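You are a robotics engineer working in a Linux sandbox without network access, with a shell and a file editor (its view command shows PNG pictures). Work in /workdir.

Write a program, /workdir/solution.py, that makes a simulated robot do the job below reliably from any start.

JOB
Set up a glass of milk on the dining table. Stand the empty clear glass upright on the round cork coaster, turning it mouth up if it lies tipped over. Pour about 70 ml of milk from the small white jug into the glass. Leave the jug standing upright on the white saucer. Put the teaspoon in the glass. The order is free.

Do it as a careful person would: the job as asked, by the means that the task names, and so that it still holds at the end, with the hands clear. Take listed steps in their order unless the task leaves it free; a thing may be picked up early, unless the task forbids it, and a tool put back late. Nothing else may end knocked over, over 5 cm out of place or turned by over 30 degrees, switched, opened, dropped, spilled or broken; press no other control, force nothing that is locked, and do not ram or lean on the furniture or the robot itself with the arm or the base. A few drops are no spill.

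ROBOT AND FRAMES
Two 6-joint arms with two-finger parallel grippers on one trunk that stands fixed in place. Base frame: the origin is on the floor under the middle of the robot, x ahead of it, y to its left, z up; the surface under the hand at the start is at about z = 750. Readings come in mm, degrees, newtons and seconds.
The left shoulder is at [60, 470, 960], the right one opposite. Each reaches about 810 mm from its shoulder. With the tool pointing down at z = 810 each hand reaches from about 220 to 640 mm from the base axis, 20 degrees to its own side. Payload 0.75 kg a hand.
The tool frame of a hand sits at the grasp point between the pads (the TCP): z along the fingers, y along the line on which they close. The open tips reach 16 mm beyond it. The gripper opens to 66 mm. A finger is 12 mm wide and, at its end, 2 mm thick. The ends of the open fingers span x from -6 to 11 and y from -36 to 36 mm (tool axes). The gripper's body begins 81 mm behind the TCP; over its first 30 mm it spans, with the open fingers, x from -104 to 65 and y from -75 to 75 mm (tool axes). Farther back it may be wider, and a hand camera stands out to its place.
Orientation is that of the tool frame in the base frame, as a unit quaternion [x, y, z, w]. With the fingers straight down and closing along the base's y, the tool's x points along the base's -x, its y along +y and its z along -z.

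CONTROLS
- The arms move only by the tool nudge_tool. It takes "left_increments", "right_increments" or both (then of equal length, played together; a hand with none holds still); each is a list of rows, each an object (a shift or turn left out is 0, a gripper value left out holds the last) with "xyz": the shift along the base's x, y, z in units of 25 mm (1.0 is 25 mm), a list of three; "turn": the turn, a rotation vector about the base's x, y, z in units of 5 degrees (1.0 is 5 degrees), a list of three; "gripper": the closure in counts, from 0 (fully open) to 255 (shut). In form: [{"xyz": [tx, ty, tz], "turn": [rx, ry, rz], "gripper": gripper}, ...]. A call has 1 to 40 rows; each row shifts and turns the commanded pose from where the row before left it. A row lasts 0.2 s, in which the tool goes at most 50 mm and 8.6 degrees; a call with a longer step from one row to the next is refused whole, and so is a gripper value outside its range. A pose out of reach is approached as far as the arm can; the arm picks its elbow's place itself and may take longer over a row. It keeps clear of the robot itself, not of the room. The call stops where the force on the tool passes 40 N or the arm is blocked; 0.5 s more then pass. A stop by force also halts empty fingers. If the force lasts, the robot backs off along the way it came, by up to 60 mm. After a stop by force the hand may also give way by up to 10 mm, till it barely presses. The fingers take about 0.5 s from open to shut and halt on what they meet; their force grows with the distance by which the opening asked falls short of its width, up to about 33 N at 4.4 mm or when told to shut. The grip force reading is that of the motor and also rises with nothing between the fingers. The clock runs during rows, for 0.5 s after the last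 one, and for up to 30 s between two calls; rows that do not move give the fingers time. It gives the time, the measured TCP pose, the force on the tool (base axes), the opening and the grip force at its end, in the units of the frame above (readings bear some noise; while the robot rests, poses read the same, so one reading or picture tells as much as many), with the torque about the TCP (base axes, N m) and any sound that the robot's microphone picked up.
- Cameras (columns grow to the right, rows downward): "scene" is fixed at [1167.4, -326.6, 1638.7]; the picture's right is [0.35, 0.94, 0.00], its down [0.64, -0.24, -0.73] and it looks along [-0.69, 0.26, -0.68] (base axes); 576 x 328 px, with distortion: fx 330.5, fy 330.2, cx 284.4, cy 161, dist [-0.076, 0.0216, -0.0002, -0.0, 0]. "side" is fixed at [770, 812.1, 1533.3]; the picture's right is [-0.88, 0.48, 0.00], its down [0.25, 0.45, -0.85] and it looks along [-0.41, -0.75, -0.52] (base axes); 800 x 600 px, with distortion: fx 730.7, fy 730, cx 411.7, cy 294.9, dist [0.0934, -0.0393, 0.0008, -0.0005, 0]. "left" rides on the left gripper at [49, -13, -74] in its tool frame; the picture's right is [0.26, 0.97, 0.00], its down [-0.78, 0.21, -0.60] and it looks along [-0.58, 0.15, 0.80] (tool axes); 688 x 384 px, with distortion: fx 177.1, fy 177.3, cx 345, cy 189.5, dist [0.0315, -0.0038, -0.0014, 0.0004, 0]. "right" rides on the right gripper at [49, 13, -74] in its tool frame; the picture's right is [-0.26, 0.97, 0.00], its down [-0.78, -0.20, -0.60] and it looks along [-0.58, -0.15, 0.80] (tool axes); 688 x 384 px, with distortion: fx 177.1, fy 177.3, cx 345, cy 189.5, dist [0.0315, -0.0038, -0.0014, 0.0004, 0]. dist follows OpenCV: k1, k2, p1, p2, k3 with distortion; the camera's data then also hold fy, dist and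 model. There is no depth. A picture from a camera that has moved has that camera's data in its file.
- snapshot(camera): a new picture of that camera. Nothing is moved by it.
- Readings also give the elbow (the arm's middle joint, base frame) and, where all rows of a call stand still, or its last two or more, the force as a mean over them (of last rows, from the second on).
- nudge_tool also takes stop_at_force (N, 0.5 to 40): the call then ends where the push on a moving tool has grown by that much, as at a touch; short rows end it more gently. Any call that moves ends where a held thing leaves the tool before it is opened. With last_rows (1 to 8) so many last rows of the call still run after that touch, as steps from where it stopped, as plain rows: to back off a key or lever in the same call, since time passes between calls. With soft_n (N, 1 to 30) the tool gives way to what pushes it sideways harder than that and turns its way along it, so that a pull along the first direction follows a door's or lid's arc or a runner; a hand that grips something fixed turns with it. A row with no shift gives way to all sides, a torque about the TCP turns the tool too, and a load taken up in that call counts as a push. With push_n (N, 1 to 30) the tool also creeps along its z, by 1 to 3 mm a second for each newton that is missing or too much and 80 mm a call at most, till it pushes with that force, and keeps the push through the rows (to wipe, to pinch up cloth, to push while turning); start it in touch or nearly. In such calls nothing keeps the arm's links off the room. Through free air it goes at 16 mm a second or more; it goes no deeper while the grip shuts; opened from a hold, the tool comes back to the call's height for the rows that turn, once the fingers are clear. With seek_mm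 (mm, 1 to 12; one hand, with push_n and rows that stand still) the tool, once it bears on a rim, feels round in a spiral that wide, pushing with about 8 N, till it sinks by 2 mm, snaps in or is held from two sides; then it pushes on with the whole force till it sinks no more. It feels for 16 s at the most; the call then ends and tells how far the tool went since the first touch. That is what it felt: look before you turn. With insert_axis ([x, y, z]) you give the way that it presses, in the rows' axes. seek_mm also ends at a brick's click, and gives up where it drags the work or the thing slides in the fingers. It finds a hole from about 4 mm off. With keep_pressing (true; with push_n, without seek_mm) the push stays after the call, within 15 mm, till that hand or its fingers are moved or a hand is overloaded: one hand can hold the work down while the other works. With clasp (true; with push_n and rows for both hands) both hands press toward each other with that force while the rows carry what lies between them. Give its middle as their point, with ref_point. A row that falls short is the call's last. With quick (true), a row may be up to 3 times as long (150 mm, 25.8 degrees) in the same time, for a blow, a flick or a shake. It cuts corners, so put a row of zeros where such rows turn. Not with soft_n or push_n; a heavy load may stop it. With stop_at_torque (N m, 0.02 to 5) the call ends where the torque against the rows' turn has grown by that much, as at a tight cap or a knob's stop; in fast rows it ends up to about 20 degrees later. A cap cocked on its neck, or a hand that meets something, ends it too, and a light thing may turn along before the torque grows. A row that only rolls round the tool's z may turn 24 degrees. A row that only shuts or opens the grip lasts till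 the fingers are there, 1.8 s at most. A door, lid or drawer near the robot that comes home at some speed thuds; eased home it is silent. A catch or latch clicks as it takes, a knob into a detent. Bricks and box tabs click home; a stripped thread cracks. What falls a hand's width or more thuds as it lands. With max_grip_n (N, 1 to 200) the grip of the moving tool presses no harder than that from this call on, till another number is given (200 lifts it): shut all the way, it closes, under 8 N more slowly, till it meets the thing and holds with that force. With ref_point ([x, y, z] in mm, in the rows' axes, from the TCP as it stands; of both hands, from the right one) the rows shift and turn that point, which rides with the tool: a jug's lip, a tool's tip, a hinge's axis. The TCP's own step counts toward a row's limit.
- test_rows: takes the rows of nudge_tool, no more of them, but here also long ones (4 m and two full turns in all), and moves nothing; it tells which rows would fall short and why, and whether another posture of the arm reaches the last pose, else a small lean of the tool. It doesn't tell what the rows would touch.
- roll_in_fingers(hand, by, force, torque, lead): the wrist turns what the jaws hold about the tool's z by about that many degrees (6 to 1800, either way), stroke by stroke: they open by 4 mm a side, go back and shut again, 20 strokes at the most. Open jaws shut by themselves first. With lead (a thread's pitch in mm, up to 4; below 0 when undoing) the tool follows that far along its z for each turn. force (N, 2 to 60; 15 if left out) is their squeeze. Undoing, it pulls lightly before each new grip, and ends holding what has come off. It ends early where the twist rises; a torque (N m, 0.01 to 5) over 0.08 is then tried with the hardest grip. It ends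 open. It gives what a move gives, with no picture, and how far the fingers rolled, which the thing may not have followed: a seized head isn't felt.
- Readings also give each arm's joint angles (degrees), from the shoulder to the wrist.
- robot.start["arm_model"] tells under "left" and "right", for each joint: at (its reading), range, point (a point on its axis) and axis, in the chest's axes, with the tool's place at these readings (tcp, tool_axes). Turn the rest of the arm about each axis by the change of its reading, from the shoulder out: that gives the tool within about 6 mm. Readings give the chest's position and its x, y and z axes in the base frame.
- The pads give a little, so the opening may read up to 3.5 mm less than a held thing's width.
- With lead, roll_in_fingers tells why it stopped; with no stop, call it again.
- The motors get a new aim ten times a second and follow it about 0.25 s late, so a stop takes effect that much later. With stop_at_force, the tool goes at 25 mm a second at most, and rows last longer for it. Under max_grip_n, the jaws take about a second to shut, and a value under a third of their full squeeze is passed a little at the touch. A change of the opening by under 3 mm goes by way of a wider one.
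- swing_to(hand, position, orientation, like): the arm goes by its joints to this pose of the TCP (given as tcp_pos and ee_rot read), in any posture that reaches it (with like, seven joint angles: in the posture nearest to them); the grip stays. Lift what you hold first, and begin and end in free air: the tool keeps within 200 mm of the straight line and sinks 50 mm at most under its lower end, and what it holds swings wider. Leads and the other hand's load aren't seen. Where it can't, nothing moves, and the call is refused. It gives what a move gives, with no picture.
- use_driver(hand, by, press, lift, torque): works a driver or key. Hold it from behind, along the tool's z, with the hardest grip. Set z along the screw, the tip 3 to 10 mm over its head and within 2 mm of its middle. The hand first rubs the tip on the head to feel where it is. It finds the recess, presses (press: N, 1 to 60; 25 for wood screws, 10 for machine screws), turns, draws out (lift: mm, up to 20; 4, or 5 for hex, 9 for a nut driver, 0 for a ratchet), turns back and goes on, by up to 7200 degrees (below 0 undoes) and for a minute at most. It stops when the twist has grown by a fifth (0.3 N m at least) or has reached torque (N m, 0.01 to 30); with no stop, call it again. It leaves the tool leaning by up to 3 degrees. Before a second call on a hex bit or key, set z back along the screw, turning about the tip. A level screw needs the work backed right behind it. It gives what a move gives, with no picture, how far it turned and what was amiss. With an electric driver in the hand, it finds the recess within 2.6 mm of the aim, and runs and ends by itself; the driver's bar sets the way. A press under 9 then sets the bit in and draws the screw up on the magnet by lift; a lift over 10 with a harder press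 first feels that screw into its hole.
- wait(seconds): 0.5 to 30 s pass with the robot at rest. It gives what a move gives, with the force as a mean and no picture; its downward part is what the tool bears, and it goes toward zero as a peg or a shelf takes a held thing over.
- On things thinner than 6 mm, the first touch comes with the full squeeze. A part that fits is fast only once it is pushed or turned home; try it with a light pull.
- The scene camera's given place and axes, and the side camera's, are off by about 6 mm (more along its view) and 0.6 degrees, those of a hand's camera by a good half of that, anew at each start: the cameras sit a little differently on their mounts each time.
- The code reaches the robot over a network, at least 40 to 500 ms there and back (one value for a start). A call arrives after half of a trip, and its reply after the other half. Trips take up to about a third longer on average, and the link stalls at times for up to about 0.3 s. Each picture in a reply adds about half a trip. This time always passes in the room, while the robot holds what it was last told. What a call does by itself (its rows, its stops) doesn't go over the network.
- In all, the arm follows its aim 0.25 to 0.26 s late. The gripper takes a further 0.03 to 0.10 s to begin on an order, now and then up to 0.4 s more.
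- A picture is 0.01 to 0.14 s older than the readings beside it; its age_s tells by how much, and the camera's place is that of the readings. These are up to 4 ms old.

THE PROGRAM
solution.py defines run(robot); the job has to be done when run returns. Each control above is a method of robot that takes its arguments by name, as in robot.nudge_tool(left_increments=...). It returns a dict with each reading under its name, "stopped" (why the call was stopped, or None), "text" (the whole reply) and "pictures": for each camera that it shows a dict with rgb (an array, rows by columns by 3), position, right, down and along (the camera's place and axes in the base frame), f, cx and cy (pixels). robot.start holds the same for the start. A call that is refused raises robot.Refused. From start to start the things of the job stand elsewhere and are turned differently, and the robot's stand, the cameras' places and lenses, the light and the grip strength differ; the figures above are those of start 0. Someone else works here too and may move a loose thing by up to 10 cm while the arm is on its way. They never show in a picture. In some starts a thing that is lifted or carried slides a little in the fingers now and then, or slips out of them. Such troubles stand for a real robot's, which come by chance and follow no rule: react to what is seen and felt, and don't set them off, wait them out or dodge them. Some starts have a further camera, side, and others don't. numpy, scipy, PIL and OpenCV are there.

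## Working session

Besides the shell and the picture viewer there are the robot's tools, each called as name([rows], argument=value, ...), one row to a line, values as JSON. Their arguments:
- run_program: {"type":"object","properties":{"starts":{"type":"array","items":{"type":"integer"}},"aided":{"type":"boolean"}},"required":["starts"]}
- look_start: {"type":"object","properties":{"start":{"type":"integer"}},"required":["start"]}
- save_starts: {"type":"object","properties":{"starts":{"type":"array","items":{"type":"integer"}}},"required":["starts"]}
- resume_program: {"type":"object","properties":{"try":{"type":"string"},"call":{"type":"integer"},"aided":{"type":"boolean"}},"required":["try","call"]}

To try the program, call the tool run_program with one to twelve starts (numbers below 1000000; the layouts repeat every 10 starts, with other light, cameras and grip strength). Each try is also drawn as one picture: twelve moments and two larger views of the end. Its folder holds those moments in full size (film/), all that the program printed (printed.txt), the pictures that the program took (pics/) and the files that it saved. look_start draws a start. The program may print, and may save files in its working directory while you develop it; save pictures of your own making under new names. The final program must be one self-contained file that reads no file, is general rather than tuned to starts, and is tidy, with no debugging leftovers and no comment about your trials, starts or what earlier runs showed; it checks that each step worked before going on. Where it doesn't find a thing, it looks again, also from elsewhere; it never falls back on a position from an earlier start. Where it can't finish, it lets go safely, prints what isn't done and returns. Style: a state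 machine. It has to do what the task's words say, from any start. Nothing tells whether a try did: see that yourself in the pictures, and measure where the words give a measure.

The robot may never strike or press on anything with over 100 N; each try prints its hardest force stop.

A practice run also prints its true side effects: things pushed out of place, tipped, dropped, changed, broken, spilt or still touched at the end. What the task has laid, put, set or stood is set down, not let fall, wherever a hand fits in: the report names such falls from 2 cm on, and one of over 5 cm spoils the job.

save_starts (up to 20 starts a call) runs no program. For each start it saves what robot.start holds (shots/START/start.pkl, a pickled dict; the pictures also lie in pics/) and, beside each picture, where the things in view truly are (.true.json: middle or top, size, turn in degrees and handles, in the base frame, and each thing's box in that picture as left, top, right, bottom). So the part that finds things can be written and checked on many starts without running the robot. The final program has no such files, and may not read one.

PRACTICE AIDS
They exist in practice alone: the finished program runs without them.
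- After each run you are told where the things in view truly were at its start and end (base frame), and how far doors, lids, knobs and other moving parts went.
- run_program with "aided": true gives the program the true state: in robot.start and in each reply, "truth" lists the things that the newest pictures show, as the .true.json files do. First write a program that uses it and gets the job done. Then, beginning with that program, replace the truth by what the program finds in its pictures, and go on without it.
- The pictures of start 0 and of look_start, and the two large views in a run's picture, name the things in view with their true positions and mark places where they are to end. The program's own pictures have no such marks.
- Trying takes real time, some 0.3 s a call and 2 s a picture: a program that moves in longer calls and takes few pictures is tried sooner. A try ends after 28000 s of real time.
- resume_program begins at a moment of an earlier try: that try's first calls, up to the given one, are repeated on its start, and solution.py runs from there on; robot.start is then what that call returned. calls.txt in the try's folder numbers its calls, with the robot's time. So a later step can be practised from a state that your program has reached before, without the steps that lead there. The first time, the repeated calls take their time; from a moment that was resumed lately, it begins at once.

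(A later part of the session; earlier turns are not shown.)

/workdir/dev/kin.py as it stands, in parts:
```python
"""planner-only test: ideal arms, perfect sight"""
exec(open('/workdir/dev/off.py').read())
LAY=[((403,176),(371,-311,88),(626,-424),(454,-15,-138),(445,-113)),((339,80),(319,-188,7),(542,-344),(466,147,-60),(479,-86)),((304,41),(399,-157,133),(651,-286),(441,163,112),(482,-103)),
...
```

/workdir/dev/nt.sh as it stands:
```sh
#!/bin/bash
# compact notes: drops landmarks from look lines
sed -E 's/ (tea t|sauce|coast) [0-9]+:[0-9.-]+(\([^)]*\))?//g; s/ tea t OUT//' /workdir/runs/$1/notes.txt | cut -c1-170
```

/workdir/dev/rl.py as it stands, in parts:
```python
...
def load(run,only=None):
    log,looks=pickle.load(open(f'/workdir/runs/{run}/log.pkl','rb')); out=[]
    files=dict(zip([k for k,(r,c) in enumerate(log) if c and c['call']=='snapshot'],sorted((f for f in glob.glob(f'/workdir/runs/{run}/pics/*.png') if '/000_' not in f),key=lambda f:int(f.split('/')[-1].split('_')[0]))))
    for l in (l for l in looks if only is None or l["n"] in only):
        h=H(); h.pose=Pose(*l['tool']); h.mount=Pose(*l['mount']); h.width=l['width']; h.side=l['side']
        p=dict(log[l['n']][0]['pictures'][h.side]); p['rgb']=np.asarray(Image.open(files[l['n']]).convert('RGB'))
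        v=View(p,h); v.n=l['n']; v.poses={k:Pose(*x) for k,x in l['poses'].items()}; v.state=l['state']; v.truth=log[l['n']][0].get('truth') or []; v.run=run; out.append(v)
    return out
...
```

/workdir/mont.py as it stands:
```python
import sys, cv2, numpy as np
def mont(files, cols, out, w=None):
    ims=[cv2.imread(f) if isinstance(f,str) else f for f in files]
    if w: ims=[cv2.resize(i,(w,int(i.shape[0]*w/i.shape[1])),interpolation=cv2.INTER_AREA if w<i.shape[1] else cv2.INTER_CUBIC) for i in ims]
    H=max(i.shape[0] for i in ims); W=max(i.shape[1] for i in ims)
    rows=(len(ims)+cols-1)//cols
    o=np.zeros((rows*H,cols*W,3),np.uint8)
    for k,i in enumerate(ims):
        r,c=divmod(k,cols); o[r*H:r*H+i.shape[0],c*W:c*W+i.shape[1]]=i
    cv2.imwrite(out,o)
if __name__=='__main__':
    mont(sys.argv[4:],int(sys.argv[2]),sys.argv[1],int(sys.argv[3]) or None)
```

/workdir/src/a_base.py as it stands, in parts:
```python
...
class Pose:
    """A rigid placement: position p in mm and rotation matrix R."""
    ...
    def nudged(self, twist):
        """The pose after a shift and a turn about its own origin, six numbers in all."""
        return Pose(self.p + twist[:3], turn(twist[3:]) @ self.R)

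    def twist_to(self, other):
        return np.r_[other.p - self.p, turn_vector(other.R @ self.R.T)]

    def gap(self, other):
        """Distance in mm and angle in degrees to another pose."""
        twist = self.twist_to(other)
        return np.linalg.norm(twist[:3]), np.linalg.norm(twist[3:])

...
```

run_program(starts=[72,76,77,78,80,81,82,83,84,85,87,89], aided=true)

```text
start 72: the program ran to its end; ended at 569 s after 451 calls; force stops 0; side effects: none; picture: runs/017_start72/film.png
truly, at the start (base frame, mm): tumbler middle [482.0, -103.0, 787.0], turned -64.0 degrees; coaster top [304.0, 41.0, 756.0], turned -82.0 degrees; milk jug middle [399.0, -157.0, 800.0], turned 133.0 degrees; saucer top [651.0, -286.0, 756.0], turned -92.0 degrees; teaspoon middle [441.0, 163.0, 757.0], turned 112.0 degrees
truly, at the end (base frame, mm): tumbler middle [308.0, 43.0, 802.0], turned 137.0 degrees; coaster top [304.0, 43.0, 756.0], turned -83.0 degrees; milk jug middle [631.0, -283.0, 806.0], turned 160.0 degrees; saucer top [651.0, -286.0, 756.0], turned -92.0 degrees; teaspoon middle [298.0, 35.0, 823.0], turned 28.0 degrees
Done. The glass holds 68 ml.

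start 76: the program ran to its end; ended at 665 s after 404 calls; force stops 0; side effects: none; picture: runs/017_start76/film.png
truly, at the start (base frame, mm): tumbler middle [479.0, -86.0, 788.0], turned 82.0 degrees; coaster top [338.0, 3.0, 756.0], turned -60.0 degrees; milk jug middle [362.0, -296.0, 800.0], turned 108.0 degrees; saucer top [543.0, -270.0, 756.0], turned -91.0 degrees; teaspoon middle [578.0, 70.0, 757.0], turned 74.0 degrees
truly, at the end (base frame, mm): tumbler middle [339.0, 6.0, 802.0], turned -66.0 degrees; coaster top [338.0, 4.0, 756.0], turned -60.0 degrees; milk jug middle [553.0, -285.0, 806.0], turned -60.0 degrees; saucer top [543.0, -270.0, 756.0], turned -91.0 degrees; teaspoon middle [329.0, -2.0, 823.0], turned 43.0 degrees; saucer middle [543.0, -270.0, 760.0], turned -91.0 degrees
Done. The glass holds 69 ml.

start 77: the program ran to its end; ended at 703 s after 551 calls; force stops 0; side effects: none; picture: runs/017_start77/film.png
truly, at the start (base frame, mm): tumbler middle [479.0, -86.0, 788.0], turned 82.0 degrees; coaster top [251.0, 135.0, 756.0], turned -67.0 degrees; milk jug middle [412.0, -349.0, 800.0], turned -83.0 degrees; saucer top [652.0, -283.0, 756.0], turned -114.0 degrees; teaspoon middle [635.0, 123.0, 757.0], turned 157.0 degrees; lid middle [600.0, -100.0, 857.0], turned 0.0 degrees
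truly, at the end (base frame, mm): tumbler middle [255.0, 130.0, 802.0], turned -79.0 degrees; coaster top [252.0, 132.0, 756.0], turned -67.0 degrees; milk jug middle [636.0, -300.0, 806.0], turned -111.0 degrees; saucer top [652.0, -283.0, 756.0], turned -114.0 degrees; teaspoon middle [248.0, 140.0, 823.0], turned -58.0 degrees; coaster middle [252.0, 132.0, 753.0], turned -67.0 degrees
Setback: the left hand did not come down where it should.
Done. The glass holds 68 ml.

start 78: the program ran to its end; ended at 583 s after 406 calls; force stops 0; side effects: none; picture: runs/017_start78/film.png
truly, at the start (base frame, mm): tumbler middle [479.0, -86.0, 788.0], turned 82.0 degrees; coaster top [319.0, 170.0, 756.0], turned -96.0 degrees; milk jug middle [319.0, -273.0, 800.0], turned -84.0 degrees; saucer top [664.0, -396.0, 756.0], turned -123.0 degrees; teaspoon middle [473.0, 184.0, 757.0], turned 81.0 degrees
truly, at the end (base frame, mm): tumbler middle [318.0, 166.0, 802.0], turned -59.0 degrees; coaster top [319.0, 169.0, 756.0], turned -96.0 degrees; milk jug middle [647.0, -388.0, 806.0], turned 120.0 degrees; saucer top [664.0, -396.0, 756.0], turned -124.0 degrees; teaspoon middle [308.0, 158.0, 823.0], turned 28.0 degrees; coaster middle [319.0, 169.0, 753.0], turned -96.0 degrees
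Done. The glass holds 68 ml.

start 80: the program ran to its end; ended at 668 s after 456 calls; force stops 0; side effects: none; picture: runs/017_start80/film.png
truly, at the start (base frame, mm): tumbler middle [445.0, -113.0, 788.0], turned -71.0 degrees; coaster top [403.0, 176.0, 756.0], turned -98.0 degrees; milk jug middle [371.0, -311.0, 800.0], turned 88.0 degrees; saucer top [626.0, -424.0, 756.0], turned 64.0 degrees; teaspoon middle [454.0, -15.0, 757.0], turned -138.0 degrees; lid middle [600.0, -100.0, 857.0], turned 0.0 degrees
truly, at the end (base frame, mm): tumbler middle [404.0, 170.0, 802.0], turned -71.0 degrees; coaster top [404.0, 174.0, 756.0], turned -98.0 degrees; milk jug middle [632.0, -442.0, 806.0], turned -74.0 degrees; saucer top [626.0, -424.0, 756.0], turned 64.0 degrees; teaspoon middle [410.0, 180.0, 823.0], turned -119.0 degrees; coaster middle [404.0, 174.0, 753.0], turned -98.0 degrees; saucer middle [626.0, -424.0, 760.0], turned 64.0 degrees
Done. The glass holds 65 ml.

start 81: the program ran to its end; ended at 517 s after 372 calls; force stops 0; side effects: none; picture: runs/017_start81/film.png
truly, at the start (base frame, mm): tumbler middle [479.0, -86.0, 788.0], turned 82.0 degrees; coaster top [339.0, 80.0, 756.0], turned 164.0 degrees; milk jug middle [319.0, -188.0, 800.0], turned 7.0 degrees; saucer top [542.0, -344.0, 756.0], turned -27.0 degrees; teaspoon middle [466.0, 147.0, 757.0], turned -60.0 degrees
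truly, at the end (base frame, mm): tumbler middle [340.0, 77.0, 802.0], turned -52.0 degrees; coaster top [340.0, 79.0, 756.0], turned 163.0 degrees; milk jug middle [552.0, -360.0, 806.0], turned -61.0 degrees; saucer top [542.0, -344.0, 756.0], turned -27.0 degrees; teaspoon middle [330.0, 69.0, 823.0], turned 46.0 degrees; saucer middle [542.0, -344.0, 760.0], turned -27.0 degrees
Done. The glass holds 68 ml.

start 82: the program ran to its end; ended at 962 s after 732 calls; force stops 0; side effects: none; picture: runs/017_start82/film.png
truly, at the start (base frame, mm): tumbler middle [482.0, -103.0, 787.0], turned -64.0 degrees; coaster top [304.0, 41.0, 756.0], turned -82.0 degrees; milk jug middle [399.0, -157.0, 800.0], turned 133.0 degrees; saucer top [651.0, -286.0, 756.0], turned -92.0 degrees; teaspoon middle [441.0, 163.0, 757.0], turned 112.0 degrees; lid middle [600.0, -100.0, 857.0], turned 0.0 degrees
truly, at the end (base frame, mm): tumbler middle [305.0, 49.0, 802.0], turned 167.0 degrees; coaster top [305.0, 43.0, 756.0], turned -82.0 degrees; milk jug middle [637.0, -276.0, 806.0], turned 120.0 degrees; saucer top [651.0, -286.0, 756.0], turned -92.0 degrees; teaspoon middle [315.0, 58.0, 823.0], turned -150.0 degrees
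Setback: the glass is not seen where it was.
Setback: the glass is not seen where it was.
Setback: the teaspoon is not seen where it was.
Done. The glass holds 65 ml.

start 83: the program ran to its end; ended at 714 s after 492 calls; force stops 0; side effects: none; picture: runs/017_start83/film.png
truly, at the start (base frame, mm): tumbler middle [479.0, -86.0, 788.0], turned 82.0 degrees; coaster top [298.0, -36.0, 756.0], turned -55.0 degrees; milk jug middle [463.0, -225.0, 800.0], turned 91.0 degrees; saucer top [627.0, -268.0, 756.0], turned 115.0 degrees; teaspoon middle [563.0, 28.0, 757.0], turned 136.0 degrees; coaster middle [298.0, -36.0, 753.0], turned -55.0 degrees
truly, at the end (base frame, mm): tumbler middle [299.0, -33.0, 802.0], turned -55.0 degrees; coaster top [298.0, -35.0, 756.0], turned -55.0 degrees; milk jug middle [626.0, -284.0, 806.0], turned -102.0 degrees; saucer top [627.0, -268.0, 756.0], turned 115.0 degrees; teaspoon middle [309.0, -43.0, 823.0], turned 158.0 degrees
Setback: the teaspoon is not between the fingers.
Done. The glass holds 66 ml.

start 84: the program ran to its end; ended at 611 s after 441 calls; force stops 0; side effects: none; picture: runs/017_start84/film.png
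truly, at the start (base frame, mm): tumbler middle [479.0, -86.0, 788.0], turned 82.0 degrees; coaster top [313.0, -30.0, 756.0], turned 45.0 degrees; milk jug middle [311.0, -177.0, 800.0], turned 97.0 degrees; saucer top [536.0, -406.0, 756.0], turned 51.0 degrees; teaspoon middle [443.0, 161.0, 757.0], turned -173.0 degrees
truly, at the end (base frame, mm): tumbler middle [316.0, -27.0, 802.0], turned -64.0 degrees; coaster top [314.0, -29.0, 756.0], turned 45.0 degrees; milk jug middle [547.0, -421.0, 806.0], turned -60.0 degrees; saucer top [536.0, -406.0, 756.0], turned 51.0 degrees; teaspoon middle [307.0, -35.0, 823.0], turned 38.0 degrees; saucer middle [536.0, -406.0, 760.0], turned 51.0 degrees
Setback: the teaspoon is not seen where it was.
Done. The glass holds 69 ml.

start 85: the program ran to its end; ended at 663 s after 519 calls; force stops 0; side effects: none; picture: runs/017_start85/film.png
truly, at the start (base frame, mm): tumbler middle [474.0, -131.0, 788.0], turned -80.0 degrees; coaster top [368.0, -33.0, 756.0], turned 39.0 degrees; milk jug middle [377.0, -324.0, 800.0], turned 1.0 degrees; saucer top [576.0, -279.0, 756.0], turned 137.0 degrees; teaspoon middle [632.0, 109.0, 757.0], turned -177.0 degrees
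truly, at the end (base frame, mm): tumbler middle [375.0, -30.0, 802.0], turned -135.0 degrees; coaster top [368.0, -32.0, 756.0], turned 39.0 degrees; milk jug middle [575.0, -261.0, 806.0], turned 105.0 degrees; saucer top [576.0, -279.0, 756.0], turned 137.0 degrees; teaspoon middle [387.0, -26.0, 823.0], turned -175.0 degrees; saucer middle [576.0, -279.0, 760.0], turned 137.0 degrees
Setback: the jug is not between the fingers.
Setback: the left arm was stopped: stopped in row 7 (left hand): the held thing left the tool; the commanded pose is now the measured one.
Done. The glass holds 72 ml.

start 87: the program ran to its end; ended at 1027 s after 749 calls; force stops 1, the hardest at 59 N; side effects: none; picture: runs/017_start87/film.png
truly, at the start (base frame, mm): tumbler middle [479.0, -86.0, 788.0], turned 82.0 degrees; coaster top [251.0, 135.0, 756.0], turned -67.0 degrees; milk jug middle [412.0, -349.0, 800.0], turned -83.0 degrees; saucer top [652.0, -283.0, 756.0], turned -114.0 degrees; teaspoon middle [635.0, 123.0, 757.0], turned 157.0 degrees; lid middle [600.0, -100.0, 857.0], turned 0.0 degrees
truly, at the end (base frame, mm): tumbler middle [249.0, 130.0, 802.0], turned -76.0 degrees; coaster top [252.0, 133.0, 756.0], turned -68.0 degrees; milk jug middle [658.0, -301.0, 806.0], turned -39.0 degrees; saucer top [652.0, -283.0, 756.0], turned -114.0 degrees; teaspoon middle [243.0, 144.0, 823.0], turned -86.0 degrees; coaster middle [252.0, 133.0, 753.0], turned -68.0 degrees
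Setback: the coaster is not seen where it was.
Setback: the right arm was stopped: stopped in row 9 (right hand): the held thing left the tool; the commanded pose is now the measured one.
Setback: the right arm was stopped: stopped in row 19 (right hand): the force on the tool passed its limit at 59 N (the readings are from after the stop); the commanded pose is now the measured one.
Setback: the fingers met the jug too early.
Setback: the fingers met the jug too early.
Setback: the teaspoon is not seen where it was.
Setback: the right arm was stopped: stopped in row 1 (right hand): the held thing left the tool; the commanded pose is now the measured one.
Not found: teaspoon.
Not done: the teaspoon in the glass. The glass holds 68 ml.

start 89: the program ran to its end; ended at 594 s after 422 calls; force stops 0; side effects: none; picture: runs/017_start89/film.png
truly, at the start (base frame, mm): tumbler middle [479.0, -86.0, 788.0], turned 82.0 degrees; coaster top [367.0, -23.0, 756.0], turned -134.0 degrees; milk jug middle [309.0, -271.0, 800.0], turned -12.0 degrees; saucer top [498.0, -466.0, 756.0], turned 81.0 degrees; teaspoon middle [571.0, 181.0, 757.0], turned -78.0 degrees
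truly, at the end (base frame, mm): tumbler middle [370.0, -20.0, 802.0], turned 159.0 degrees; coaster top [368.0, -22.0, 756.0], turned -134.0 degrees; milk jug middle [504.0, -483.0, 806.0], turned -75.0 degrees; saucer top [498.0, -466.0, 756.0], turned 81.0 degrees; teaspoon middle [383.0, -20.0, 823.0], turned -172.0 degrees; saucer middle [498.0, -466.0, 760.0], turned 81.0 degrees
Setback: the coaster is not seen where it was.
Done. The glass holds 70 ml.
```

```bash
cd /workdir; dev/nt.sh 017_start87 | grep -v "tilt .* milk\|w6[56]" | cut -c1-150 | awk -F'[[ ]' '$2>=60' | head -150
```

```text
[61 98s]   look r w6.0 1/0.0 glass*r30 229:0.81(1,-1,-1 t82/81)
[65 102s]   look r w4.0 0/0.0 glass*r30 233:0.89(1,-2,-0 t73/73)
[65 102s] == deliver
[65 102s]    goal rest [290. -50. 750.] 90 q [57.  26.8 98.   4.4 52.3 55.9] reach 30
[67 115s]   look r w4.0 1/0.1 glass*r31 295:0.61(-2,-1,0 t54/52)
[69 118s]   look r w4.0 0/0.1 jug 163:0.98(-0,-0,0) glass*r30 304:0.74(-2,0,1 t23/23)
[71 121s]   look r w4.0 0/0.1 glass*r30 304:0.77(-1,-0,2 t0/1)
[71 121s] == set_down
[77 126s]   look r w4.0 0/0.0 glass*r30 304:0.79(-1,0,2 t0/2)
[80 128s]   look r w4.0 0/0.0 glass*r30 304:0.72(-1,0,2 t0/1)
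[91 137s]    pressed: height 8.9 -> 1.8 in 7
[93 139s]   look r w29.3 2/0.9 glass 363:0.61(-3,-0,0)
[96 143s]   look r w29.3 1/0.1 glass 212:0.65(-3,1,0)
[96 143s] == take right jug ease 25 cost 1 tip [21.2 19.1 72.1] [ 14.7  21.3 105.1   7.8  57.6 -36.5]
[98 147s]   look r w29.3 1/0.3 jug 240:0.97(-1,-0,0) glass 19:0.66(-3,1,0)
[101 149s]   look r w29.3 1/0.1 jug 240:0.97(-1,-0,0)
[106 152s]   look r w29.3 0/0.1 jug 267:0.97(-1,-0,0)
[114 159s]   look r w29.3 1/0.0 jug 279:0.98(-1,0,0)
[118 163s]   look r w5.6 1/0.2 jug*r28 311:0.95(0,-3,1 t2/2) glass 88:0.76(-1,-1,0)
[121 166s]   look r w4.0 0/0.1 coast OUT(3,-1,0) jug*r16 289:0.96(0,-3,1 t0/0) glass 123:0.63(-1,-1,0)
[121 166s] == deliver
[121 166s] == put_down
[123 168s]   look r w4.0 0/0.1 coast OUT(3,-1,0) jug*r15 288:0.97(0,-3,-0 t1/1) glass 127:0.56(-1,-1,0)
[123 168s] == set_down
[126 170s]   look r w4.0 0/0.1 coast OUT(3,-1,0) jug*r15 287:0.97(-0,-2,-0 t0/0) glass 116:0.63(-1,-1,0)
[130 174s]   look r w4.0 1/0.0 coast OUT(3,-1,0) jug*r15 284:0.97(-0,-3,-1 t0/0) glass 121:0.62(-1,-1,0)
[130 174s] PRINT Setback: the coaster is not seen where it was.
[130 174s] == recover
[131 175s] == seek
[141 199s] found 4
[141 199s] == survey
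[142 199s]   look r w4.0 0/0.1 jug*r15 282:0.97(-2,0,-0 t0/0) glass 121:0.65(-3,2,0)
[155 219s] found 7 sauce [ 657. -285.  767.] y-0 t0; coast [253. 133. 753.] y0 t0; jug [ 417. -353.  813.] y-80 t1; tea t [ 602. -100.  808.] y90 t0; 
[155 219s] == deliver
[155 219s] == put_down
[157 221s]   look r w4.0 0/0.1 jug*r15 281:0.97(0,0,0 t1/1) glass 116:0.72(-1,2,0)
[157 221s] == set_down
[161 224s]   look r w3.9 0/0.1 coast OUT(2,-2,0) jug*r15 281:0.97(1,-0,0 t0/0) glass 123:0.69(-1,2,0)
[165 227s]   look r w3.8 0/0.0 coast OUT(2,-2,0) jug*r15 281:0.96(1,-1,-0 t0/0) glass 123:0.66(-1,2,0)
[176 236s]    pressed: height 8.6 -> -2.0 in 7
[178 238s]   look r w29.2 1/0.1 jug 344:0.97(-2,-2,0)
[181 241s]   look r w29.2 0/0.1 jug 239:0.97(-2,-1,0) glass 24:0.62(-3,1,0)
[181 241s] == take right jug ease 25 cost 1 tip [21.2 19.1 72.1] [ 14.8  21.  105.8   7.6  57.2 -39.9]
[184 245s]   look r w29.2 1/0.1 jug 239:0.98(-2,-1,0)
[187 247s]   look r w29.2 0/0.0 jug 239:0.97(-2,-1,0)
[189 248s]   look r w29.2 0/0.0 jug 257:0.98(-2,-1,0)
[194 252s]   look r w29.2 1/0.0 jug 280:0.97(-2,-1,0)
[197 256s]   look r w5.7 0/0.1 jug*r27 308:0.96(-2,-2,0 t0/0) glass 53:0.75(-4,1,0)
[200 259s]   look r w4.9 1/0.1 jug*r27 305:0.94(-1,-8,1 t5/5) glass 74:0.65(-1,-6,0)
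[200 259s] == deliver
[200 259s]    goal pour glass 330 q [ 77.9  50.8  67.8 -69.  101.8  -8.9] reach 27
[204 270s] STOP stopped in row 9 (right hand): the held thing left the tool; the commanded pose is now the measured one [[-5.7, 2.6, 0.5], [11.6, 6.4,
[204 270s] PRINT Setback: the right arm was stopped: stopped in row 9 (right hand): the held thing left the tool; the commanded pose is now the measur
[204 270s] == recover
[206 274s] == seek
[217 301s] found 4 jug [ 419. -329.  800.] y-71 t0;
[217 301s] == take right jug ease 25 cost 1 tip [21.2 19.1 72.1] [ 18.1  23.1 102.2   7.4  59.1 -45.1]
[218 309s] STOP stopped in row 19 (right hand): the force on the tool passed its limit at 59 N (the readings are from after the stop); the commanded p
[218 309s] PRINT Setback: the right arm was stopped: stopped in row 19 (right hand): the force on the tool passed its limit at 59 N (the readings are 
[218 309s] == recover
[218 309s] == take right jug ease 25 cost 1 tip [21.2 19.1 72.1] [ 18.1  23.1 102.2   7.4  59.1 -45.1]
[223 316s]   look r w28.9 1/0.4 jug 245:0.37(-14,-6,0) glass 82:0.67(-3,1,0)
[226 318s]   look r w28.9 0/0.2 jug 263:0.37(-14,-6,0) glass 64:0.74(-3,1,0)
[233 324s]   look r w28.9 1/0.1 jug 281:0.37(-14,-6,0) glass 50:0.84(-3,1,0)
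[234 327s] PRINT Setback: the fingers met the jug too early.
[234 327s] == recover
[236 330s] == take right jug ease 25 cost 1 tip [21.2 19.1 72.1] [ 18.   22.9 102.6   8.3  57.7 -29.5]
[238 331s]   look r w29.2 1/0.2 jug 240:0.35(-13,-6,0) glass 77:0.59(-3,1,0)
[241 334s]   look r w29.2 0/0.1 jug 241:0.37(-14,-6,0) glass 73:0.73(-3,1,0)
[244 336s]   look r w29.2 1/0.0 jug 264:0.35(-14,-6,0) glass 62:0.69(-3,1,0)
[249 340s]   look r w29.2 1/0.0 jug 284:0.37(-14,-6,0) glass 50:0.84(-3,1,0)
[250 343s] PRINT Setback: the fingers met the jug too early.
[250 343s] == recover
[252 346s] == take right jug ease 25 cost 1 tip [ 21.2 -19.1  72.1] [ 20.1  13.5 118.2   6.4  44.6  57.4]
[254 350s]   look r w28.9 1/0.3 jug 260:0.46(-13,-5,0)
[257 353s]   look r w28.9 0/0.0 jug 259:0.44(-13,-5,0)
[259 354s]   look r w28.9 0/0.1 jug 282:0.41(-13,-5,0)
[264 358s]   look r w28.9 0/0.1 jug 303:0.38(-13,-5,0)
[270 365s]   look r w5.2 1/0.1 jug*r27 252:0.55(-14,-5,-1 t2/3)
[273 368s]   look r w5.1 1/0.1 jug*r26 252:0.57(-12,-5,-1 t3/4)
[273 368s] == deliver
[273 368s]    goal pour glass 330 q [ 79.3  42.5  81.9 -66.3  98.9  84.8] reach 26
[278 379s]   look r w4.4 1/0.2 jug*r25 266:0.60(-10,-7,-0 t4/5) teasp 60:0.78(-5,3,0)
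[280 382s]   look r w4.4 0/0.0 jug*r25 268:0.61(-5,-10,0 t3/5)
[280 382s] == pour
[284 384s]   look r w4.4 0/0.0 jug*r25 265:0.62(-6,-10,0 t0/1)
[291 391s]   look r w4.3 0/0.0 jug*r25 265:0.62(-6,-9,2 t20/18)
[297 397s]   look r w4.3 1/0.0 jug*r25 264:0.67(-5,-8,1 t31/28) glass 54:1.00(-3,1,0)
[300 400s]   look r w4.3 1/0.1 jug*r24 263:0.66(-6,-7,1 t33/31) glass 57:1.00(-3,1,0)
[304 405s]   look r w4.3 1/0.1 jug*r24 255:0.65(-5,-7,1 t36/34) glass 56:1.00(-3,1,0)
[308 409s]   look r w4.3 0/0.1 jug*r24 252:0.60(-6,-8,1 t39/36) glass 60:1.00(-3,1,0)
[312 414s]   look r w4.3 0/0.0 jug*r24 241:0.62(-7,-7,1 t43/39)
[316 418s]   look r w4.3 0/0.0 jug*r24 214:0.63(-7,-6,1 t45/41)
[320 423s]   look r w4.3 0/0.0 jug*r25 209:0.63(-7,-7,2 t48/44) teasp 19:0.45(-5,3,0)
[324 428s]   look r w4.3 0/0.1 jug*r25 204:0.63(-8,-6,2 t51/47) teasp 25:0.58(-5,3,0)
[328 432s]   look r w4.3 0/0.0 jug*r25 192:0.57(-8,-5,2 t54/50) teasp 42:0.57(-5,3,0)
[332 437s]   look r w4.3 0/0.1 jug*r25 184:0.57(-9,-6,2 t57/53) teasp 67:0.65(-5,3,0)
[336 442s]   look r w4.3 0/0.1 jug*r25 179:0.55(-8,-6,2 t59/56) teasp 94:0.78(-5,3,0)
[340 447s]   look r w4.3 0/0.1 jug*r25 162:0.57(-9,-5,2 t63/60) teasp 112:0.76(-5,3,0)
[344 452s]   look r w4.3 0/0.1 jug*r24 147:0.52(-10,-5,1 t66/62) teasp 115:0.76(-5,3,0)
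[352 462s]   look r w4.1 1/0.3 jug*r23 141:0.51(-9,-6,-0 t68/66) teasp 119:0.74(-5,3,0)
[358 470s]   look r w4.1 0/0.1 jug*r22 83:0.39(-7,-7,-0 t72/70) teasp 109:0.74(-5,3,0)
[364 477s]   look r w4.1 1/0.1 jug*r22 OUT(-7,-7,-1 t73/71) teasp 110:0.80(-5,3,0)
[370 485s]   look r w4.1 0/0.1 jug*r22 OUT(-7,-7,-0 t74/72) teasp 108:0.75(-4,3,0)
[380 502s]   look r w4.0 0/0.0 jug*r25 238:0.66(-3,-3,0 t5/3)
[380 502s] == deliver
[381 508s]    goal rest saucer 315 q [15.5 44.8 61.8 -2.2 59.3 38.2] reach 25
[383 512s]   look r w4.0 1/0.3 jug*r26 215:0.75(-4,-2,-1 t4/4) teasp 49:0.73(-4,3,0)
[385 515s]   look r w4.0 2/0.1 jug*r26 OUT(-3,-4,-1 t10/11)
[385 515s] == set_down
[386 516s]    force right 32 [16.1, 42.5, 0.0, 62.5, -3.1, 60.1, 39.7]
[387 517s]    force right 32 [16.1, 41.5, 0.0, 63.3, -3.1, 60.0, 40.1]
[388 517s]   look r w4.0 1/0.1 jug*r26 OUT(-3,-4,-1 t12/13)
[392 521s]   look r w4.0 0/0.0 jug*r26 OUT(-2,-3,-1 t12/12)
[403 530s]    pressed: height 9.4 -> -1.0 in 7
[405 532s]   look r w29.0 1/0.2 jug 56:0.56(-5,-2,-4)
[408 536s]   look r w28.9 0/0.0 jug 47:1.00(1,1,0)
[408 536s] == take left glass ease 25 cost 0 tip [36.6  0.  65. ] [-64.4  41.1  70.9   2.7  64.9 118.3]
[414 548s]   look l w29.1 1/0.1 glass 128:0.63(0,1,0)
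[418 551s]   look l w29.1 0/0.2 glass 143:0.56(0,1,0)
[426 558s]      settle left 3.4
[427 558s]   look l w29.1 1/0.1 glass 155:0.53(0,1,0)
[433 565s]   look l w3.6 1/0.1 glass*r24 146:0.62(1,-0,-2 t3/1)
[436 568s]   look l w3.6 0/0.0 glass*r24 148:0.57(2,1,-1 t2/1)
[436 568s] == deliver
[436 568s]    goal rest coaster 90 q [-58.3  13.4 117.1   1.1  48.7 124.5] reach 24
[438 570s]   look l w3.6 2/0.1 glass*r25 149:0.59(3,1,-1 t2/0)
[440 573s]   look l w3.6 1/0.1 glass*r25 148:0.68(3,0,-0 t1/1)
[440 573s] == set_down
[443 575s]   look l w3.6 1/0.0 glass*r25 148:0.72(2,-0,0 t1/2)
[445 576s]   look l w3.6 0/0.0 glass*r25 149:0.65(2,1,0 t1/2)
[456 586s]    pressed: height 8.7 -> -1.6 in 7
[458 587s]   look l w29.4 2/0.2 glass 216:0.58(1,1,0)
[461 591s]   look l w29.4 1/0.0 glass 126:0.59(1,1,0)
[461 591s] == take left teaspoon ease 15 cost 6 tip [-14.1   0.    4.7] [-34.5  60.3  53.8  14.2  31.3 -17.6]
[463 599s]   look l w29.4 1/0.2 teasp 101:0.95(-0,0,0)
[468 603s]   look l w20.3 1/0.1 teasp 91:0.94(-0,0,0)
[471 607s]   look l w20.3 3/0.2 teasp OUT(77,-52,0)
[472 607s]   look l w20.3 1/0.1 teasp OUT(77,-52,0)
[472 607s] PRINT Setback: the teaspoon is not seen where it was.
[472 607s] == recover
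[473 611s] == seek
[481 631s]    force left 30 [62.6, 58.1, 0.0, 40.7, -65.0, 85.9, 98.1]
[482 631s] found 4
[482 631s] == survey
[510 676s] found 12 sauce [ 657. -284.  767.] y-0 t0; coast [253. 134. 753.] y0 t0; jug [ 664. -302.  806.] y-39 t0; tea t [603. -99. 808.] y91 t0; te
[510 676s] == take left teaspoon ease 25 cost 3 tip [-12.6   0.    2.5] [-32.8  50.4  68.5   6.3  44.1  -8.1]
[515 685s]   look l w19.2 1/0.2 teasp 118:0.65(-6,2,0)
[518 689s]   look l w19.2 1/0.1 teasp 175:0.39(-6,2,0)
[530 700s]   look l w19.2 1/0.2 teasp 188:0.33(-6,3,0)
```

```bash
cd /workdir && dev/nt.sh 017_start87 | awk -F'[[ ]' '$2>=204 && $2<=223' | cut -c1-150; python - <<'E'
exec(open('/workdir/dev/rl.py').read())
log,looks=pickle.load(open('/workdir/runs/017_start87/log.pkl','rb'))
for n in range(203,224):
    r,c=log[n]; T=[(t['name'],t.get('centre'),t.get('yaw')) for t in r.get('truth') or [] if t['name']=='milk jug']
    print(n,c['call'][:5],len(c['kw'].get('right_increments',[])),r.get('right_tcp_pos'),r.get('right_gripper_width'),r.get('right_wrist_force'),r.get('right_joint angles'),T)
E
cd runs/017_start87; python /workdir/mont.py /workdir/viz/a.png 3 640 o121.jpg o130.jpg o200.jpg o20[5-9].jpg o21*.jpg o223.jpg o233.jpg
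```

```text
[204 270s] STOP stopped in row 9 (right hand): the held thing left the tool; the commanded pose is now the measured one [[-5.7, 2.6, 0.5], [11.6, 6.4,
[204 270s] PRINT Setback: the right arm was stopped: stopped in row 9 (right hand): the held thing left the tool; the commanded pose is now the measur
[204 270s] == recover
[206 274s] == seek
[210 287s]   look r w66.0 2/0.1
[212 289s]   look r w66.0 2/0.4 teasp 62:0.56(-6,2,0) glass 50:0.95(-3,1,0)
[215 298s]   look r w66.0 1/0.1
[217 301s]   look r w66.0 0/0.1 teasp 22:0.35(-6,2,0)
[217 301s] found 4 jug [ 419. -329.  800.] y-71 t0;
[217 301s] == take right jug ease 25 cost 1 tip [21.2 19.1 72.1] [ 18.1  23.1 102.2   7.4  59.1 -45.1]
[218 309s] STOP stopped in row 19 (right hand): the force on the tool passed its limit at 59 N (the readings are from after the stop); the commanded p
[218 309s] PRINT Setback: the right arm was stopped: stopped in row 19 (right hand): the force on the tool passed its limit at 59 N (the readings are 
[218 309s] == recover
[218 309s] == take right jug ease 25 cost 1 tip [21.2 19.1 72.1] [ 18.1  23.1 102.2   7.4  59.1 -45.1]
[220 312s]   look r w66.0 2/0.5 jug 294:0.32(-15,-6,0) teasp 33:0.80(-5,2,0)
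[223 316s]   look r w28.9 1/0.4 jug 245:0.37(-14,-6,0) glass 82:0.67(-3,1,0)
203 snaps 0 None None None None [('milk jug', [410.0, -350.0, 832.0], -78.0)]
204 nudge 10 [430.7, -265.2, 873.1] 0.1 [11.6, 6.4, 0.1] [26.1, 22.2, 0.0, 96.5, 6.6, 63.9, -42.9] [('milk jug', [416.0, -328.0, 800.0], -71.0)]
205 nudge 3 [430.3, -265.7, 872.8] 28.9 [11.7, 6.0, -0.6] [26.1, 22.1, 0.0, 96.6, 6.6, 63.9, -42.8] [('milk jug', [416.0, -328.0, 800.0], -71.0)]
206 nudge 9 [434.0, -261.1, 947.5] 28.9 [-2.0, -0.5, -9.5] [26.7, 16.3, 0.0, 90.1, 5.6, 74.0, -40.7] [('milk jug', [416.0, -328.0, 800.0], -71.0)]
207 nudge 0 [435.0, -260.6, 950.2] 28.9 [2.4, 1.0, -7.1] [26.6, 16.1, 0.0, 89.9, 5.6, 74.1, -40.7] [('milk jug', [416.0, -328.0, 800.0], -71.0)]
208 nudge 3 [434.4, -260.9, 950.8] 66.0 [0.1, 0.2, -7.3] [26.6, 16.1, 0.0, 89.8, 5.7, 74.3, -40.7] [('milk jug', [416.0, -328.0, 800.0], -71.0)]
209 nudge 29 [272.1, -200.8, 933.7] 66.0 [0.8, 0.1, 4.4] [78.9, 18.0, 0.0, 112.1, -51.6, 87.7, 133.2] [('milk jug', [416.0, -328.0, 800.0], -71.0)]
210 snaps 0 None None None None [('milk jug', [416.0, -328.0, 800.0], -71.0)]
211 nudge 8 [253.7, -326.5, 922.9] 66.0 [3.1, 11.2, -3.8] [75.7, -27.5, 0.0, 165.6, -83.3, 50.1, 129.2] [('milk jug', [416.0, -328.0, 800.0], -71.0)]
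212 snaps 0 None None None None [('milk jug', [416.0, -328.0, 800.0], -71.0)]
213 nudge 40 [203.8, -425.5, 900.9] 66.0 [2.7, 6.7, 2.1] [39.6, -58.0, 0.0, 166.2, -22.0, 50.2, 33.7] [('milk jug', [416.0, -328.0, 800.0], -71.0)]
214 nudge 12 [243.5, -459.6, 825.1] 66.0 [-11.4, 1.9, 3.2] [-4.2, -18.5, 0.0, 163.7, 19.0, 21.4, -30.1] [('milk jug', [416.0, -328.0, 800.0], -71.0)]
215 snaps 0 None None None None [('milk jug', [416.0, -328.0, 800.0], -71.0)]
216 nudge 9 [361.5, -512.8, 887.7] 66.0 [-10.2, 7.0, -1.0] [-27.8, -0.7, 0.0, 133.0, 40.5, 52.4, -108.1] [('milk jug', [416.0, -328.0, 800.0], -71.0)]
217 snaps 0 None None None None [('milk jug', [416.0, -328.0, 800.0], -71.0)]
218 nudge 19 [403.3, -367.4, 856.4] 65.8 [11.6, 6.7, 6.1] [27.6, 29.6, 0.0, 95.5, -20.0, 85.2, -10.2] [('milk jug', [416.0, -328.0, 800.0], -71.0)]
219 nudge 9 [435.8, -307.1, 889.0] 66.0 [17.5, 5.7, -2.5] [17.7, 22.7, 0.0, 93.4, 12.3, 73.8, -48.2] [('milk jug', [429.0, -315.0, 800.0], -46.0)]
220 snaps 0 None None None None [('milk jug', [429.0, -315.0, 800.0], -46.0)]
221 nudge 3 [436.4, -307.0, 890.6] 28.9 [10.5, 2.7, -3.6] [17.5, 22.3, 0.0, 93.7, 12.7, 73.4, -48.3] [('milk jug', [429.0, -315.0, 800.0], -46.0)]
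222 nudge 6 [439.2, -324.9, 905.0] 28.9 [18.0, 5.9, -1.8] [17.2, 16.3, 0.0, 99.0, 8.3, 67.0, -29.1] [('milk jug', [429.0, -315.0, 800.0], -46.0)]
223 snaps 0 None None None None [('milk jug', [429.0, -315.0, 800.0], -46.0)][ WARN:0@0.023] global loadsave.cpp:275 findDecoder imread_('o20[5-9].jpg'): can't open/read file: check file path/integrity
Traceback (most recent call last):
  File "/workdir/mont.py", line 12, in <module>
    mont(sys.argv[4:],int(sys.argv[2]),sys.argv[1],int(sys.argv[3]) or None)
    ~~~~^^^^^^^^^^^^^^^^^^^^^^^^^^^^^^^^^^^^^^^^^^^^^^^^^^^^^^^^^^^^^^^^^^^^
  File "/workdir/mont.py", line 4, in mont
    if w: ims=[cv2.resize(i,(w,int(i.shape[0]*w/i.shape[1])),interpolation=cv2.INTER_AREA if w<i.shape[1] else cv2.INTER_CUBIC) for i in ims]
                                   ^^^^^^^
AttributeError: 'NoneType' object has no attribute 'shape'
```

```bash
cd /workdir && python - <<'E'
exec(open('/workdir/dev/rl.py').read())
log,looks=pickle.load(open('/workdir/runs/017_start87/log.pkl','rb'))
aim=None
for n in range(204,223):
    r,c=log[n]
    if c['call']!='nudge_tool' or 'right_increments' not in c['kw']: continue
    P=Pose(r['right_tcp_pos'],Rotation.from_quat(r['right_ee_rot']).as_matrix())
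    if aim is not None:
        for row in c['kw']['right_increments']: aim=aim.nudged(np.r_[np.array(row.get('xyz',[0,0,0]))*25,np.array(row.get('turn',[0,0,0]))*5])
    if aim is None or r['stopped']: aim=P
    print(n,aim.p.round(),P.p.round(),aim.twist_to(P).round(), r['text'].split('\n')[0][:260])
print(log[213][0]['text'][:900])
E
grep -l "x" /dev/null; python - <<'E'
import pickle,glob,re,collections
C=collections.Counter(); Q=[]
for f in sorted(glob.glob('/workdir/runs/01[4-7]_*/log.pkl')):
    log,_=pickle.load(open(f,'rb'))
    for n,(r,c) in enumerate(log):
        if c and c['call']=='nudge_tool':
            t=r['text'].split('\n')[0]; k=re.sub(r'[\d.]+','N',t)[:150]; C[k]+=1
            for h in('left','right'):
                if h+'_increments' in c['kw'] and r[h+'_joint angles'][3]>150: Q.append((f.split('/')[-2],n,r[h+'_joint angles']))
for k,v in C.most_common(12): print(v,k)
print(len(Q)); print(*Q[:30],sep='\n')
E
```

```text
204 [ 431. -265.  873.] [ 431. -265.  873.] [0. 0. 0. 0. 0. 0.] time_s: 270.2
205 [ 431. -265.  873.] [ 430. -266.  873.] [-0. -0. -0. -0.  0. -0.] time_s: 271.6
206 [ 436. -260.  960.] [ 434. -261.  948.] [ -2.  -1. -12.  -1.   1.  -0.] time_s: 273.9
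208 [ 436. -260.  960.] [ 434. -261.  951.] [-2. -1. -9. -0.  1. -0.] time_s: 280.6
209 [ 271. -201.  924.] [ 272. -201.  934.] [ 1.  1. 10. -1. -1. -1.] time_s: 287.1
211 [ 252. -327.  915.] [ 254. -326.  923.] [ 2.  1.  8. -1. -1. -2.] time_s: 289.4
213 [ 244. -362.  988.] [ 204. -426.  901.] [-40. -63. -87. -13.  32. -35.] time_s: 295.1
214 [ 288. -397.  912.] [ 244. -460.  825.] [-45. -63. -87. -17.  38. -27.] time_s: 298.2
216 [ 404. -452.  975.] [ 362. -513.  888.] [-43. -61. -87. -33.  21. -30.] time_s: 300.8
218 [ 403. -367.  856.] [ 403. -367.  856.] [0. 0. 0. 0. 0. 0.] time_s: 308.7
219 [ 437. -307.  899.] [ 436. -307.  889.] [ -1.  -0. -10.  -1.   1.  -2.] time_s: 311.8
221 [ 437. -307.  899.] [ 436. -307.  891.] [-1. -0. -8. -0.  1. -2.] time_s: 313.7
222 [ 439. -325.  913.] [ 439. -325.  905.] [-0.  0. -8. -0.  0. -2.] time_s: 315.6
time_s: 295.1
left_tcp_pos: [303.4, 436.7, 1075.9]
left_ee_rot: [0.27, 0.962, 0.038, -0.001]
left_wrist_force: [5.9, -2.1, -0.3]
left_ft_torque: [-0.11, -0.12, -0.07]
left_gripper_width: 65.9
left_grasp_force: 0.1
left_joint angles: [11.3, -21.6, 0.0, 108.9, -4.3, 92.6, -20.2]
left_elbow: [8.0, 480.8, 1260.2]
right_tcp_pos: [203.8, -425.5, 900.9]
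right_ee_rot: [-0.141, 0.958, -0.024, 0.248]
right_wrist_force: [2.7, 6.7, 2.1]
right_ft_torque: [-0.29, 0.14, -0.13]
right_gripper_width: 66.0
right_grasp_force: 0.0
right_joint angles: [39.6, -58.0, 0.0, 166.2, -22.0, 50.2, 33.7]
right_elbow: [-111.7, -613.5, 1171.9]
right hand out of reach, approached as far as the arm can: row 22 (row 22: the arm would meet the robot's body; short by 6.0 mm and 3.0 degrees)
right joints allow a turn about the tool's z of: [30.0, 0.0]
chest position: [0.0, -0.1, 960.0]
chest axes: [[1.0, 0.0, 0.0], [0.0, 1.0,
12753 time_s: N
24
('017_start82', 314, [72.9, -9.3, 0.0, 150.4, -108.0, 38.4, 138.1])
('017_start82', 316, [18.7, -30.2, 0.0, 151.3, 106.4, 40.9, -134.2])
('017_start82', 317, [19.1, -10.5, 0.0, 151.3, 106.4, 40.0, -134.0])
('017_start82', 583, [10.8, -11.4, 0.0, 152.5, 105.0, 36.8, -136.9])
('017_start82', 585, [68.9, -17.2, 0.0, 154.0, -108.8, 34.9, 137.4])
('017_start82', 586, [69.0, -12.0, 0.0, 154.0, -108.7, 35.0, 137.5])
('017_start84', 326, [11.0, -11.1, 0.0, 151.8, 106.3, 38.8, -138.8])
('017_start84', 328, [67.5, -20.9, 0.0, 153.1, -107.8, 37.2, 136.0])
('017_start84', 329, [67.7, -11.0, 0.0, 153.1, -107.6, 37.5, 136.2])
('017_start85', 121, [88.3, -41.9, 0.0, 156.1, -55.0, 44.9, 85.6])
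('017_start85', 123, [12.0, -38.4, 0.0, 156.3, 53.9, 49.0, -86.7])
('017_start87', 135, [1.5, -10.1, 0.0, 150.5, 64.9, 67.7, -137.4])
('017_start87', 137, [94.5, -62.0, 0.0, 162.6, -54.4, 57.9, 75.9])
('017_start87', 138, [117.5, -28.3, 0.0, 165.7, -84.9, 54.9, 130.4])
('017_start87', 211, [75.7, -27.5, 0.0, 165.6, -83.3, 50.1, 129.2])
('017_start87', 213, [39.6, -58.0, 0.0, 166.2, -22.0, 50.2, 33.7])
('017_start87', 214, [-4.2, -18.5, 0.0, 163.7, 19.0, 21.4, -30.1])
('017_start87', 638, [6.6, -30.8, 0.0, 165.2, 73.2, 56.5, -124.6])
('017_start87', 640, [45.6, -68.1, 0.0, 165.6, 21.3, 56.9, -39.6])
('017_start87', 641, [104.0, -32.5, 0.0, 164.5, -30.1, 31.0, 39.7])
('017_start87', 676, [13.7, -24.9, 0.0, 156.1, 41.5, 58.2, -120.6])
('017_start87', 678, [18.0, -33.6, 0.0, 162.3, 40.7, 54.1, -117.5])
('017_start87', 679, [58.4, -27.1, 0.0, 163.1, 35.8, 24.5, -92.6])
('017_start87', 716, [41.1, -9.3, 0.0, 150.4, 33.1, 61.9, -111.0])
```

```bash
cd /workdir && python - <<'E'
exec(open('/workdir/dev/off.py').read())
import re,collections
C=collections.Counter(); G=[]
for f in sorted(glob.glob('/workdir/runs/01[2-7]_*/log.pkl')):
    log,_=pickle.load(open(f,'rb')); aim={}
    rd=lambda r,h:Pose(r[h+'_tcp_pos'],Rotation.from_quat(r[h+'_ee_rot']).as_matrix())
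    for h in('left','right'): aim[h]=rd(log[0][0],h)
    for n,(r,c) in enumerate(log):
        if c and c['call']=='nudge_tool':
            h='left' if 'left_increments' in c['kw'] else 'right'
            for row in c['kw'][h+'_increments']: aim[h]=aim[h].nudged(np.r_[np.array(row.get('xyz',[0,0,0]))*25,np.array(row.get('turn',[0,0,0]))*5])
            if r['stopped']: aim[h]=rd(r,h)
            g=aim[h].gap(rd(r,h)); G.append((*g,f.split('/')[-2],n))
            for l in r['text'].split('\n'):
                if not re.match(r'(time_s|left_|right_|chest|truth|\s|\[|\{)',l) and 'joints allow' not in l:
                    k=re.sub(r'-?[\d.]+','N',l)[:110]; C[k]+=1
                    if 'reach' in l: print(f.split('/')[-2],n,len(c['kw'][h+'_increments']),np.round(g),r[h+'_joint angles'],l[60:230])
for k,v in C.most_common(14): print(v,k)
A=np.array([g[:2] for g in G if g[2]!='017_start87']); print(np.percentile(A,[50,90,99,99.9,100],axis=0).round(1).T)
print(*[(round(g[0]),round(g[1]),*g[2:]) for g in sorted(G)[::-1] if g[2]!='017_start87'][:10]); print(*[(round(g[0]),round(g[1]),*g[2:]) for g in sorted(G,key=lambda g:-g[1]) if g[2]!='017_start87'][:8])
print([k for k in log[5][0]]); 
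log,_=pickle.load(open('/workdir/runs/017_start87/log.pkl','rb')); print({k:v for k,v in log[213][0].items() if not k.startswith(('left_','right_','text','truth','chest'))})
E
```

```text
013_start50 408 19 [17.  3.] [36.6, 45.8, 0.0, 53.7, 48.8, 71.4, -82.2] ow 19 (row 19: the arm would meet the other arm; short by 12.0 mm and 2.0 degrees)
013_start50 436 16 [44. 13.] [39.1, 38.9, 0.0, 61.7, 41.5, 67.9, -69.2] ow 15 (row 15: the arm would meet the other arm; short by 15.0 mm and 5.0 degrees)
013_start50 464 16 [61. 20.] [40.9, 37.1, 0.0, 66.0, 39.5, 65.3, -68.8] ow 16 (row 16: the arm would meet the other arm; short by 14.0 mm and 5.0 degrees)
017_start77 446 1 [12.  1.] [71.7, 49.3, 0.0, 69.9, -19.9, 47.8, -130.1] w 1 (row 1: the arm would meet the robot's body; short by 6.0 mm and 0.0 degrees)
017_start77 448 1 [17.  1.] [71.7, 49.3, 0.0, 69.8, -19.9, 47.8, -130.1] w 1 (row 1: the arm would meet the robot's body; short by 3.0 mm and 0.0 degrees)
017_start87 213 40 [114.  50.] [39.6, -58.0, 0.0, 166.2, -22.0, 50.2, 33.7] ow 22 (row 22: the arm would meet the robot's body; short by 6.0 mm and 3.0 degrees)
017_start87 640 40 [95. 48.] [45.6, -68.1, 0.0, 165.6, 21.3, 56.9, -39.6] w 21 (row 21: the arm would meet the robot's body; short by 4.0 mm and 2.0 degrees)
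017_start87 641 12 [88. 46.] [104.0, -32.5, 0.0, 164.5, -30.1, 31.0, 39.7] w 12 (row 12: the arm would meet the robot's body; short by 6.0 mm and 2.0 degrees)
017_start87 678 40 [70. 80.] [18.0, -33.6, 0.0, 162.3, 40.7, 54.1, -117.5] w 2 (row 2: the arm would meet the robot's body; short by 19.0 mm and 3.0 degrees)
017_start87 679 13 [68. 79.] [58.4, -27.1, 0.0, 163.1, 35.8, 24.5, -92.6] w 13 (row 13: the arm would meet the robot's body; short by 8.0 mm and 3.0 degrees)
017_start87 716 39 [ 67. 101.] [41.1, -9.3, 0.0, 150.4, 33.1, 61.9, -111.0] w 15 (row 15: the arm would meet the robot's body; short by 5.0 mm and 2.0 degrees)
017_start87 720 19 [106.  81.] [16.2, 14.0, 0.0, 101.4, 16.0, 125.3, -61.5] w 14 (row 14: joint 5 at its end (1 is at the shoulder); short by 16.0 mm and 3.0 degrees)
1035 stops so far: N, the hardest at N N
7 stopped in row N (right hand): the force on the tool passed its limit at N N (the readings are from after the 
7 left hand out of reach, approached as far as the arm can: row N (row N: the arm would meet the robot's body; s
6 stopped in row N (right hand): the held thing left the tool; the commanded pose is now the measured one
3 right hand out of reach, approached as far as the arm can: row N (row N: the arm would meet the other arm; sho
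3 stopped in row N (left hand): the force on the tool passed its limit at N N (the readings are from after the s
1 stopped in row N (left hand): the held thing left the tool; the commanded pose is now the measured one
1 right hand out of reach, approached as far as the arm can: row N (row N: the arm would meet the robot's body; 
1 left hand out of reach, approached as far as the arm can: row N (row N: joint N at its end (N is at the should
[[ 8.6 25.5 54.  64.6 66.8]
 [ 1.5  3.4 19.2 21.4 22.1]]
(67, 20, '013_start50', 732) (66, 20, '013_start50', 816) (66, 22, '013_start50', 772) (66, 22, '013_start50', 828) (66, 22, '013_start50', 800) (65, 21, '013_start50', 762) (65, 22, '013_start50', 803) (65, 22, '013_start50', 744) (65, 20, '013_start50', 706) (65, 22, '013_start50', 716)
(56, 22, '013_start50', 822) (66, 22, '013_start50', 828) (56, 22, '013_start50', 794) (66, 22, '013_start50', 800) (66, 22, '013_start50', 772) (56, 22, '013_start50', 738) (65, 22, '013_start50', 716) (65, 22, '013_start50', 744)
['stopped', 'text', 'time_s', 'left_tcp_pos', 'left_ee_rot', 'left_wrist_force', 'left_mean force', 'left_ft_torque', 'left_gripper_width', 'left_grasp_force', 'left_joint angles', 'left_elbow', 'right_tcp_pos', 'right_ee_rot', 'right_wrist_force', 'right_mean force', 'right_ft_torque', 'right_gripper_width', 'right_grasp_force', 'right_joint angles', 'right_elbow', "right joints allow a turn about the tool's z of", 'chest position', 'chest axes', 'truth', 'pictures']
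{'stopped': None, 'time_s': 295.1, 'right hand out of reach, approached as far as the arm can': "row 22 (row 22: the arm would meet the robot's body; short by 6.0 mm and 3.0 degrees)", "right joints allow a turn about the tool's z of": [30.0, 0.0], 'pictures': {}}
```

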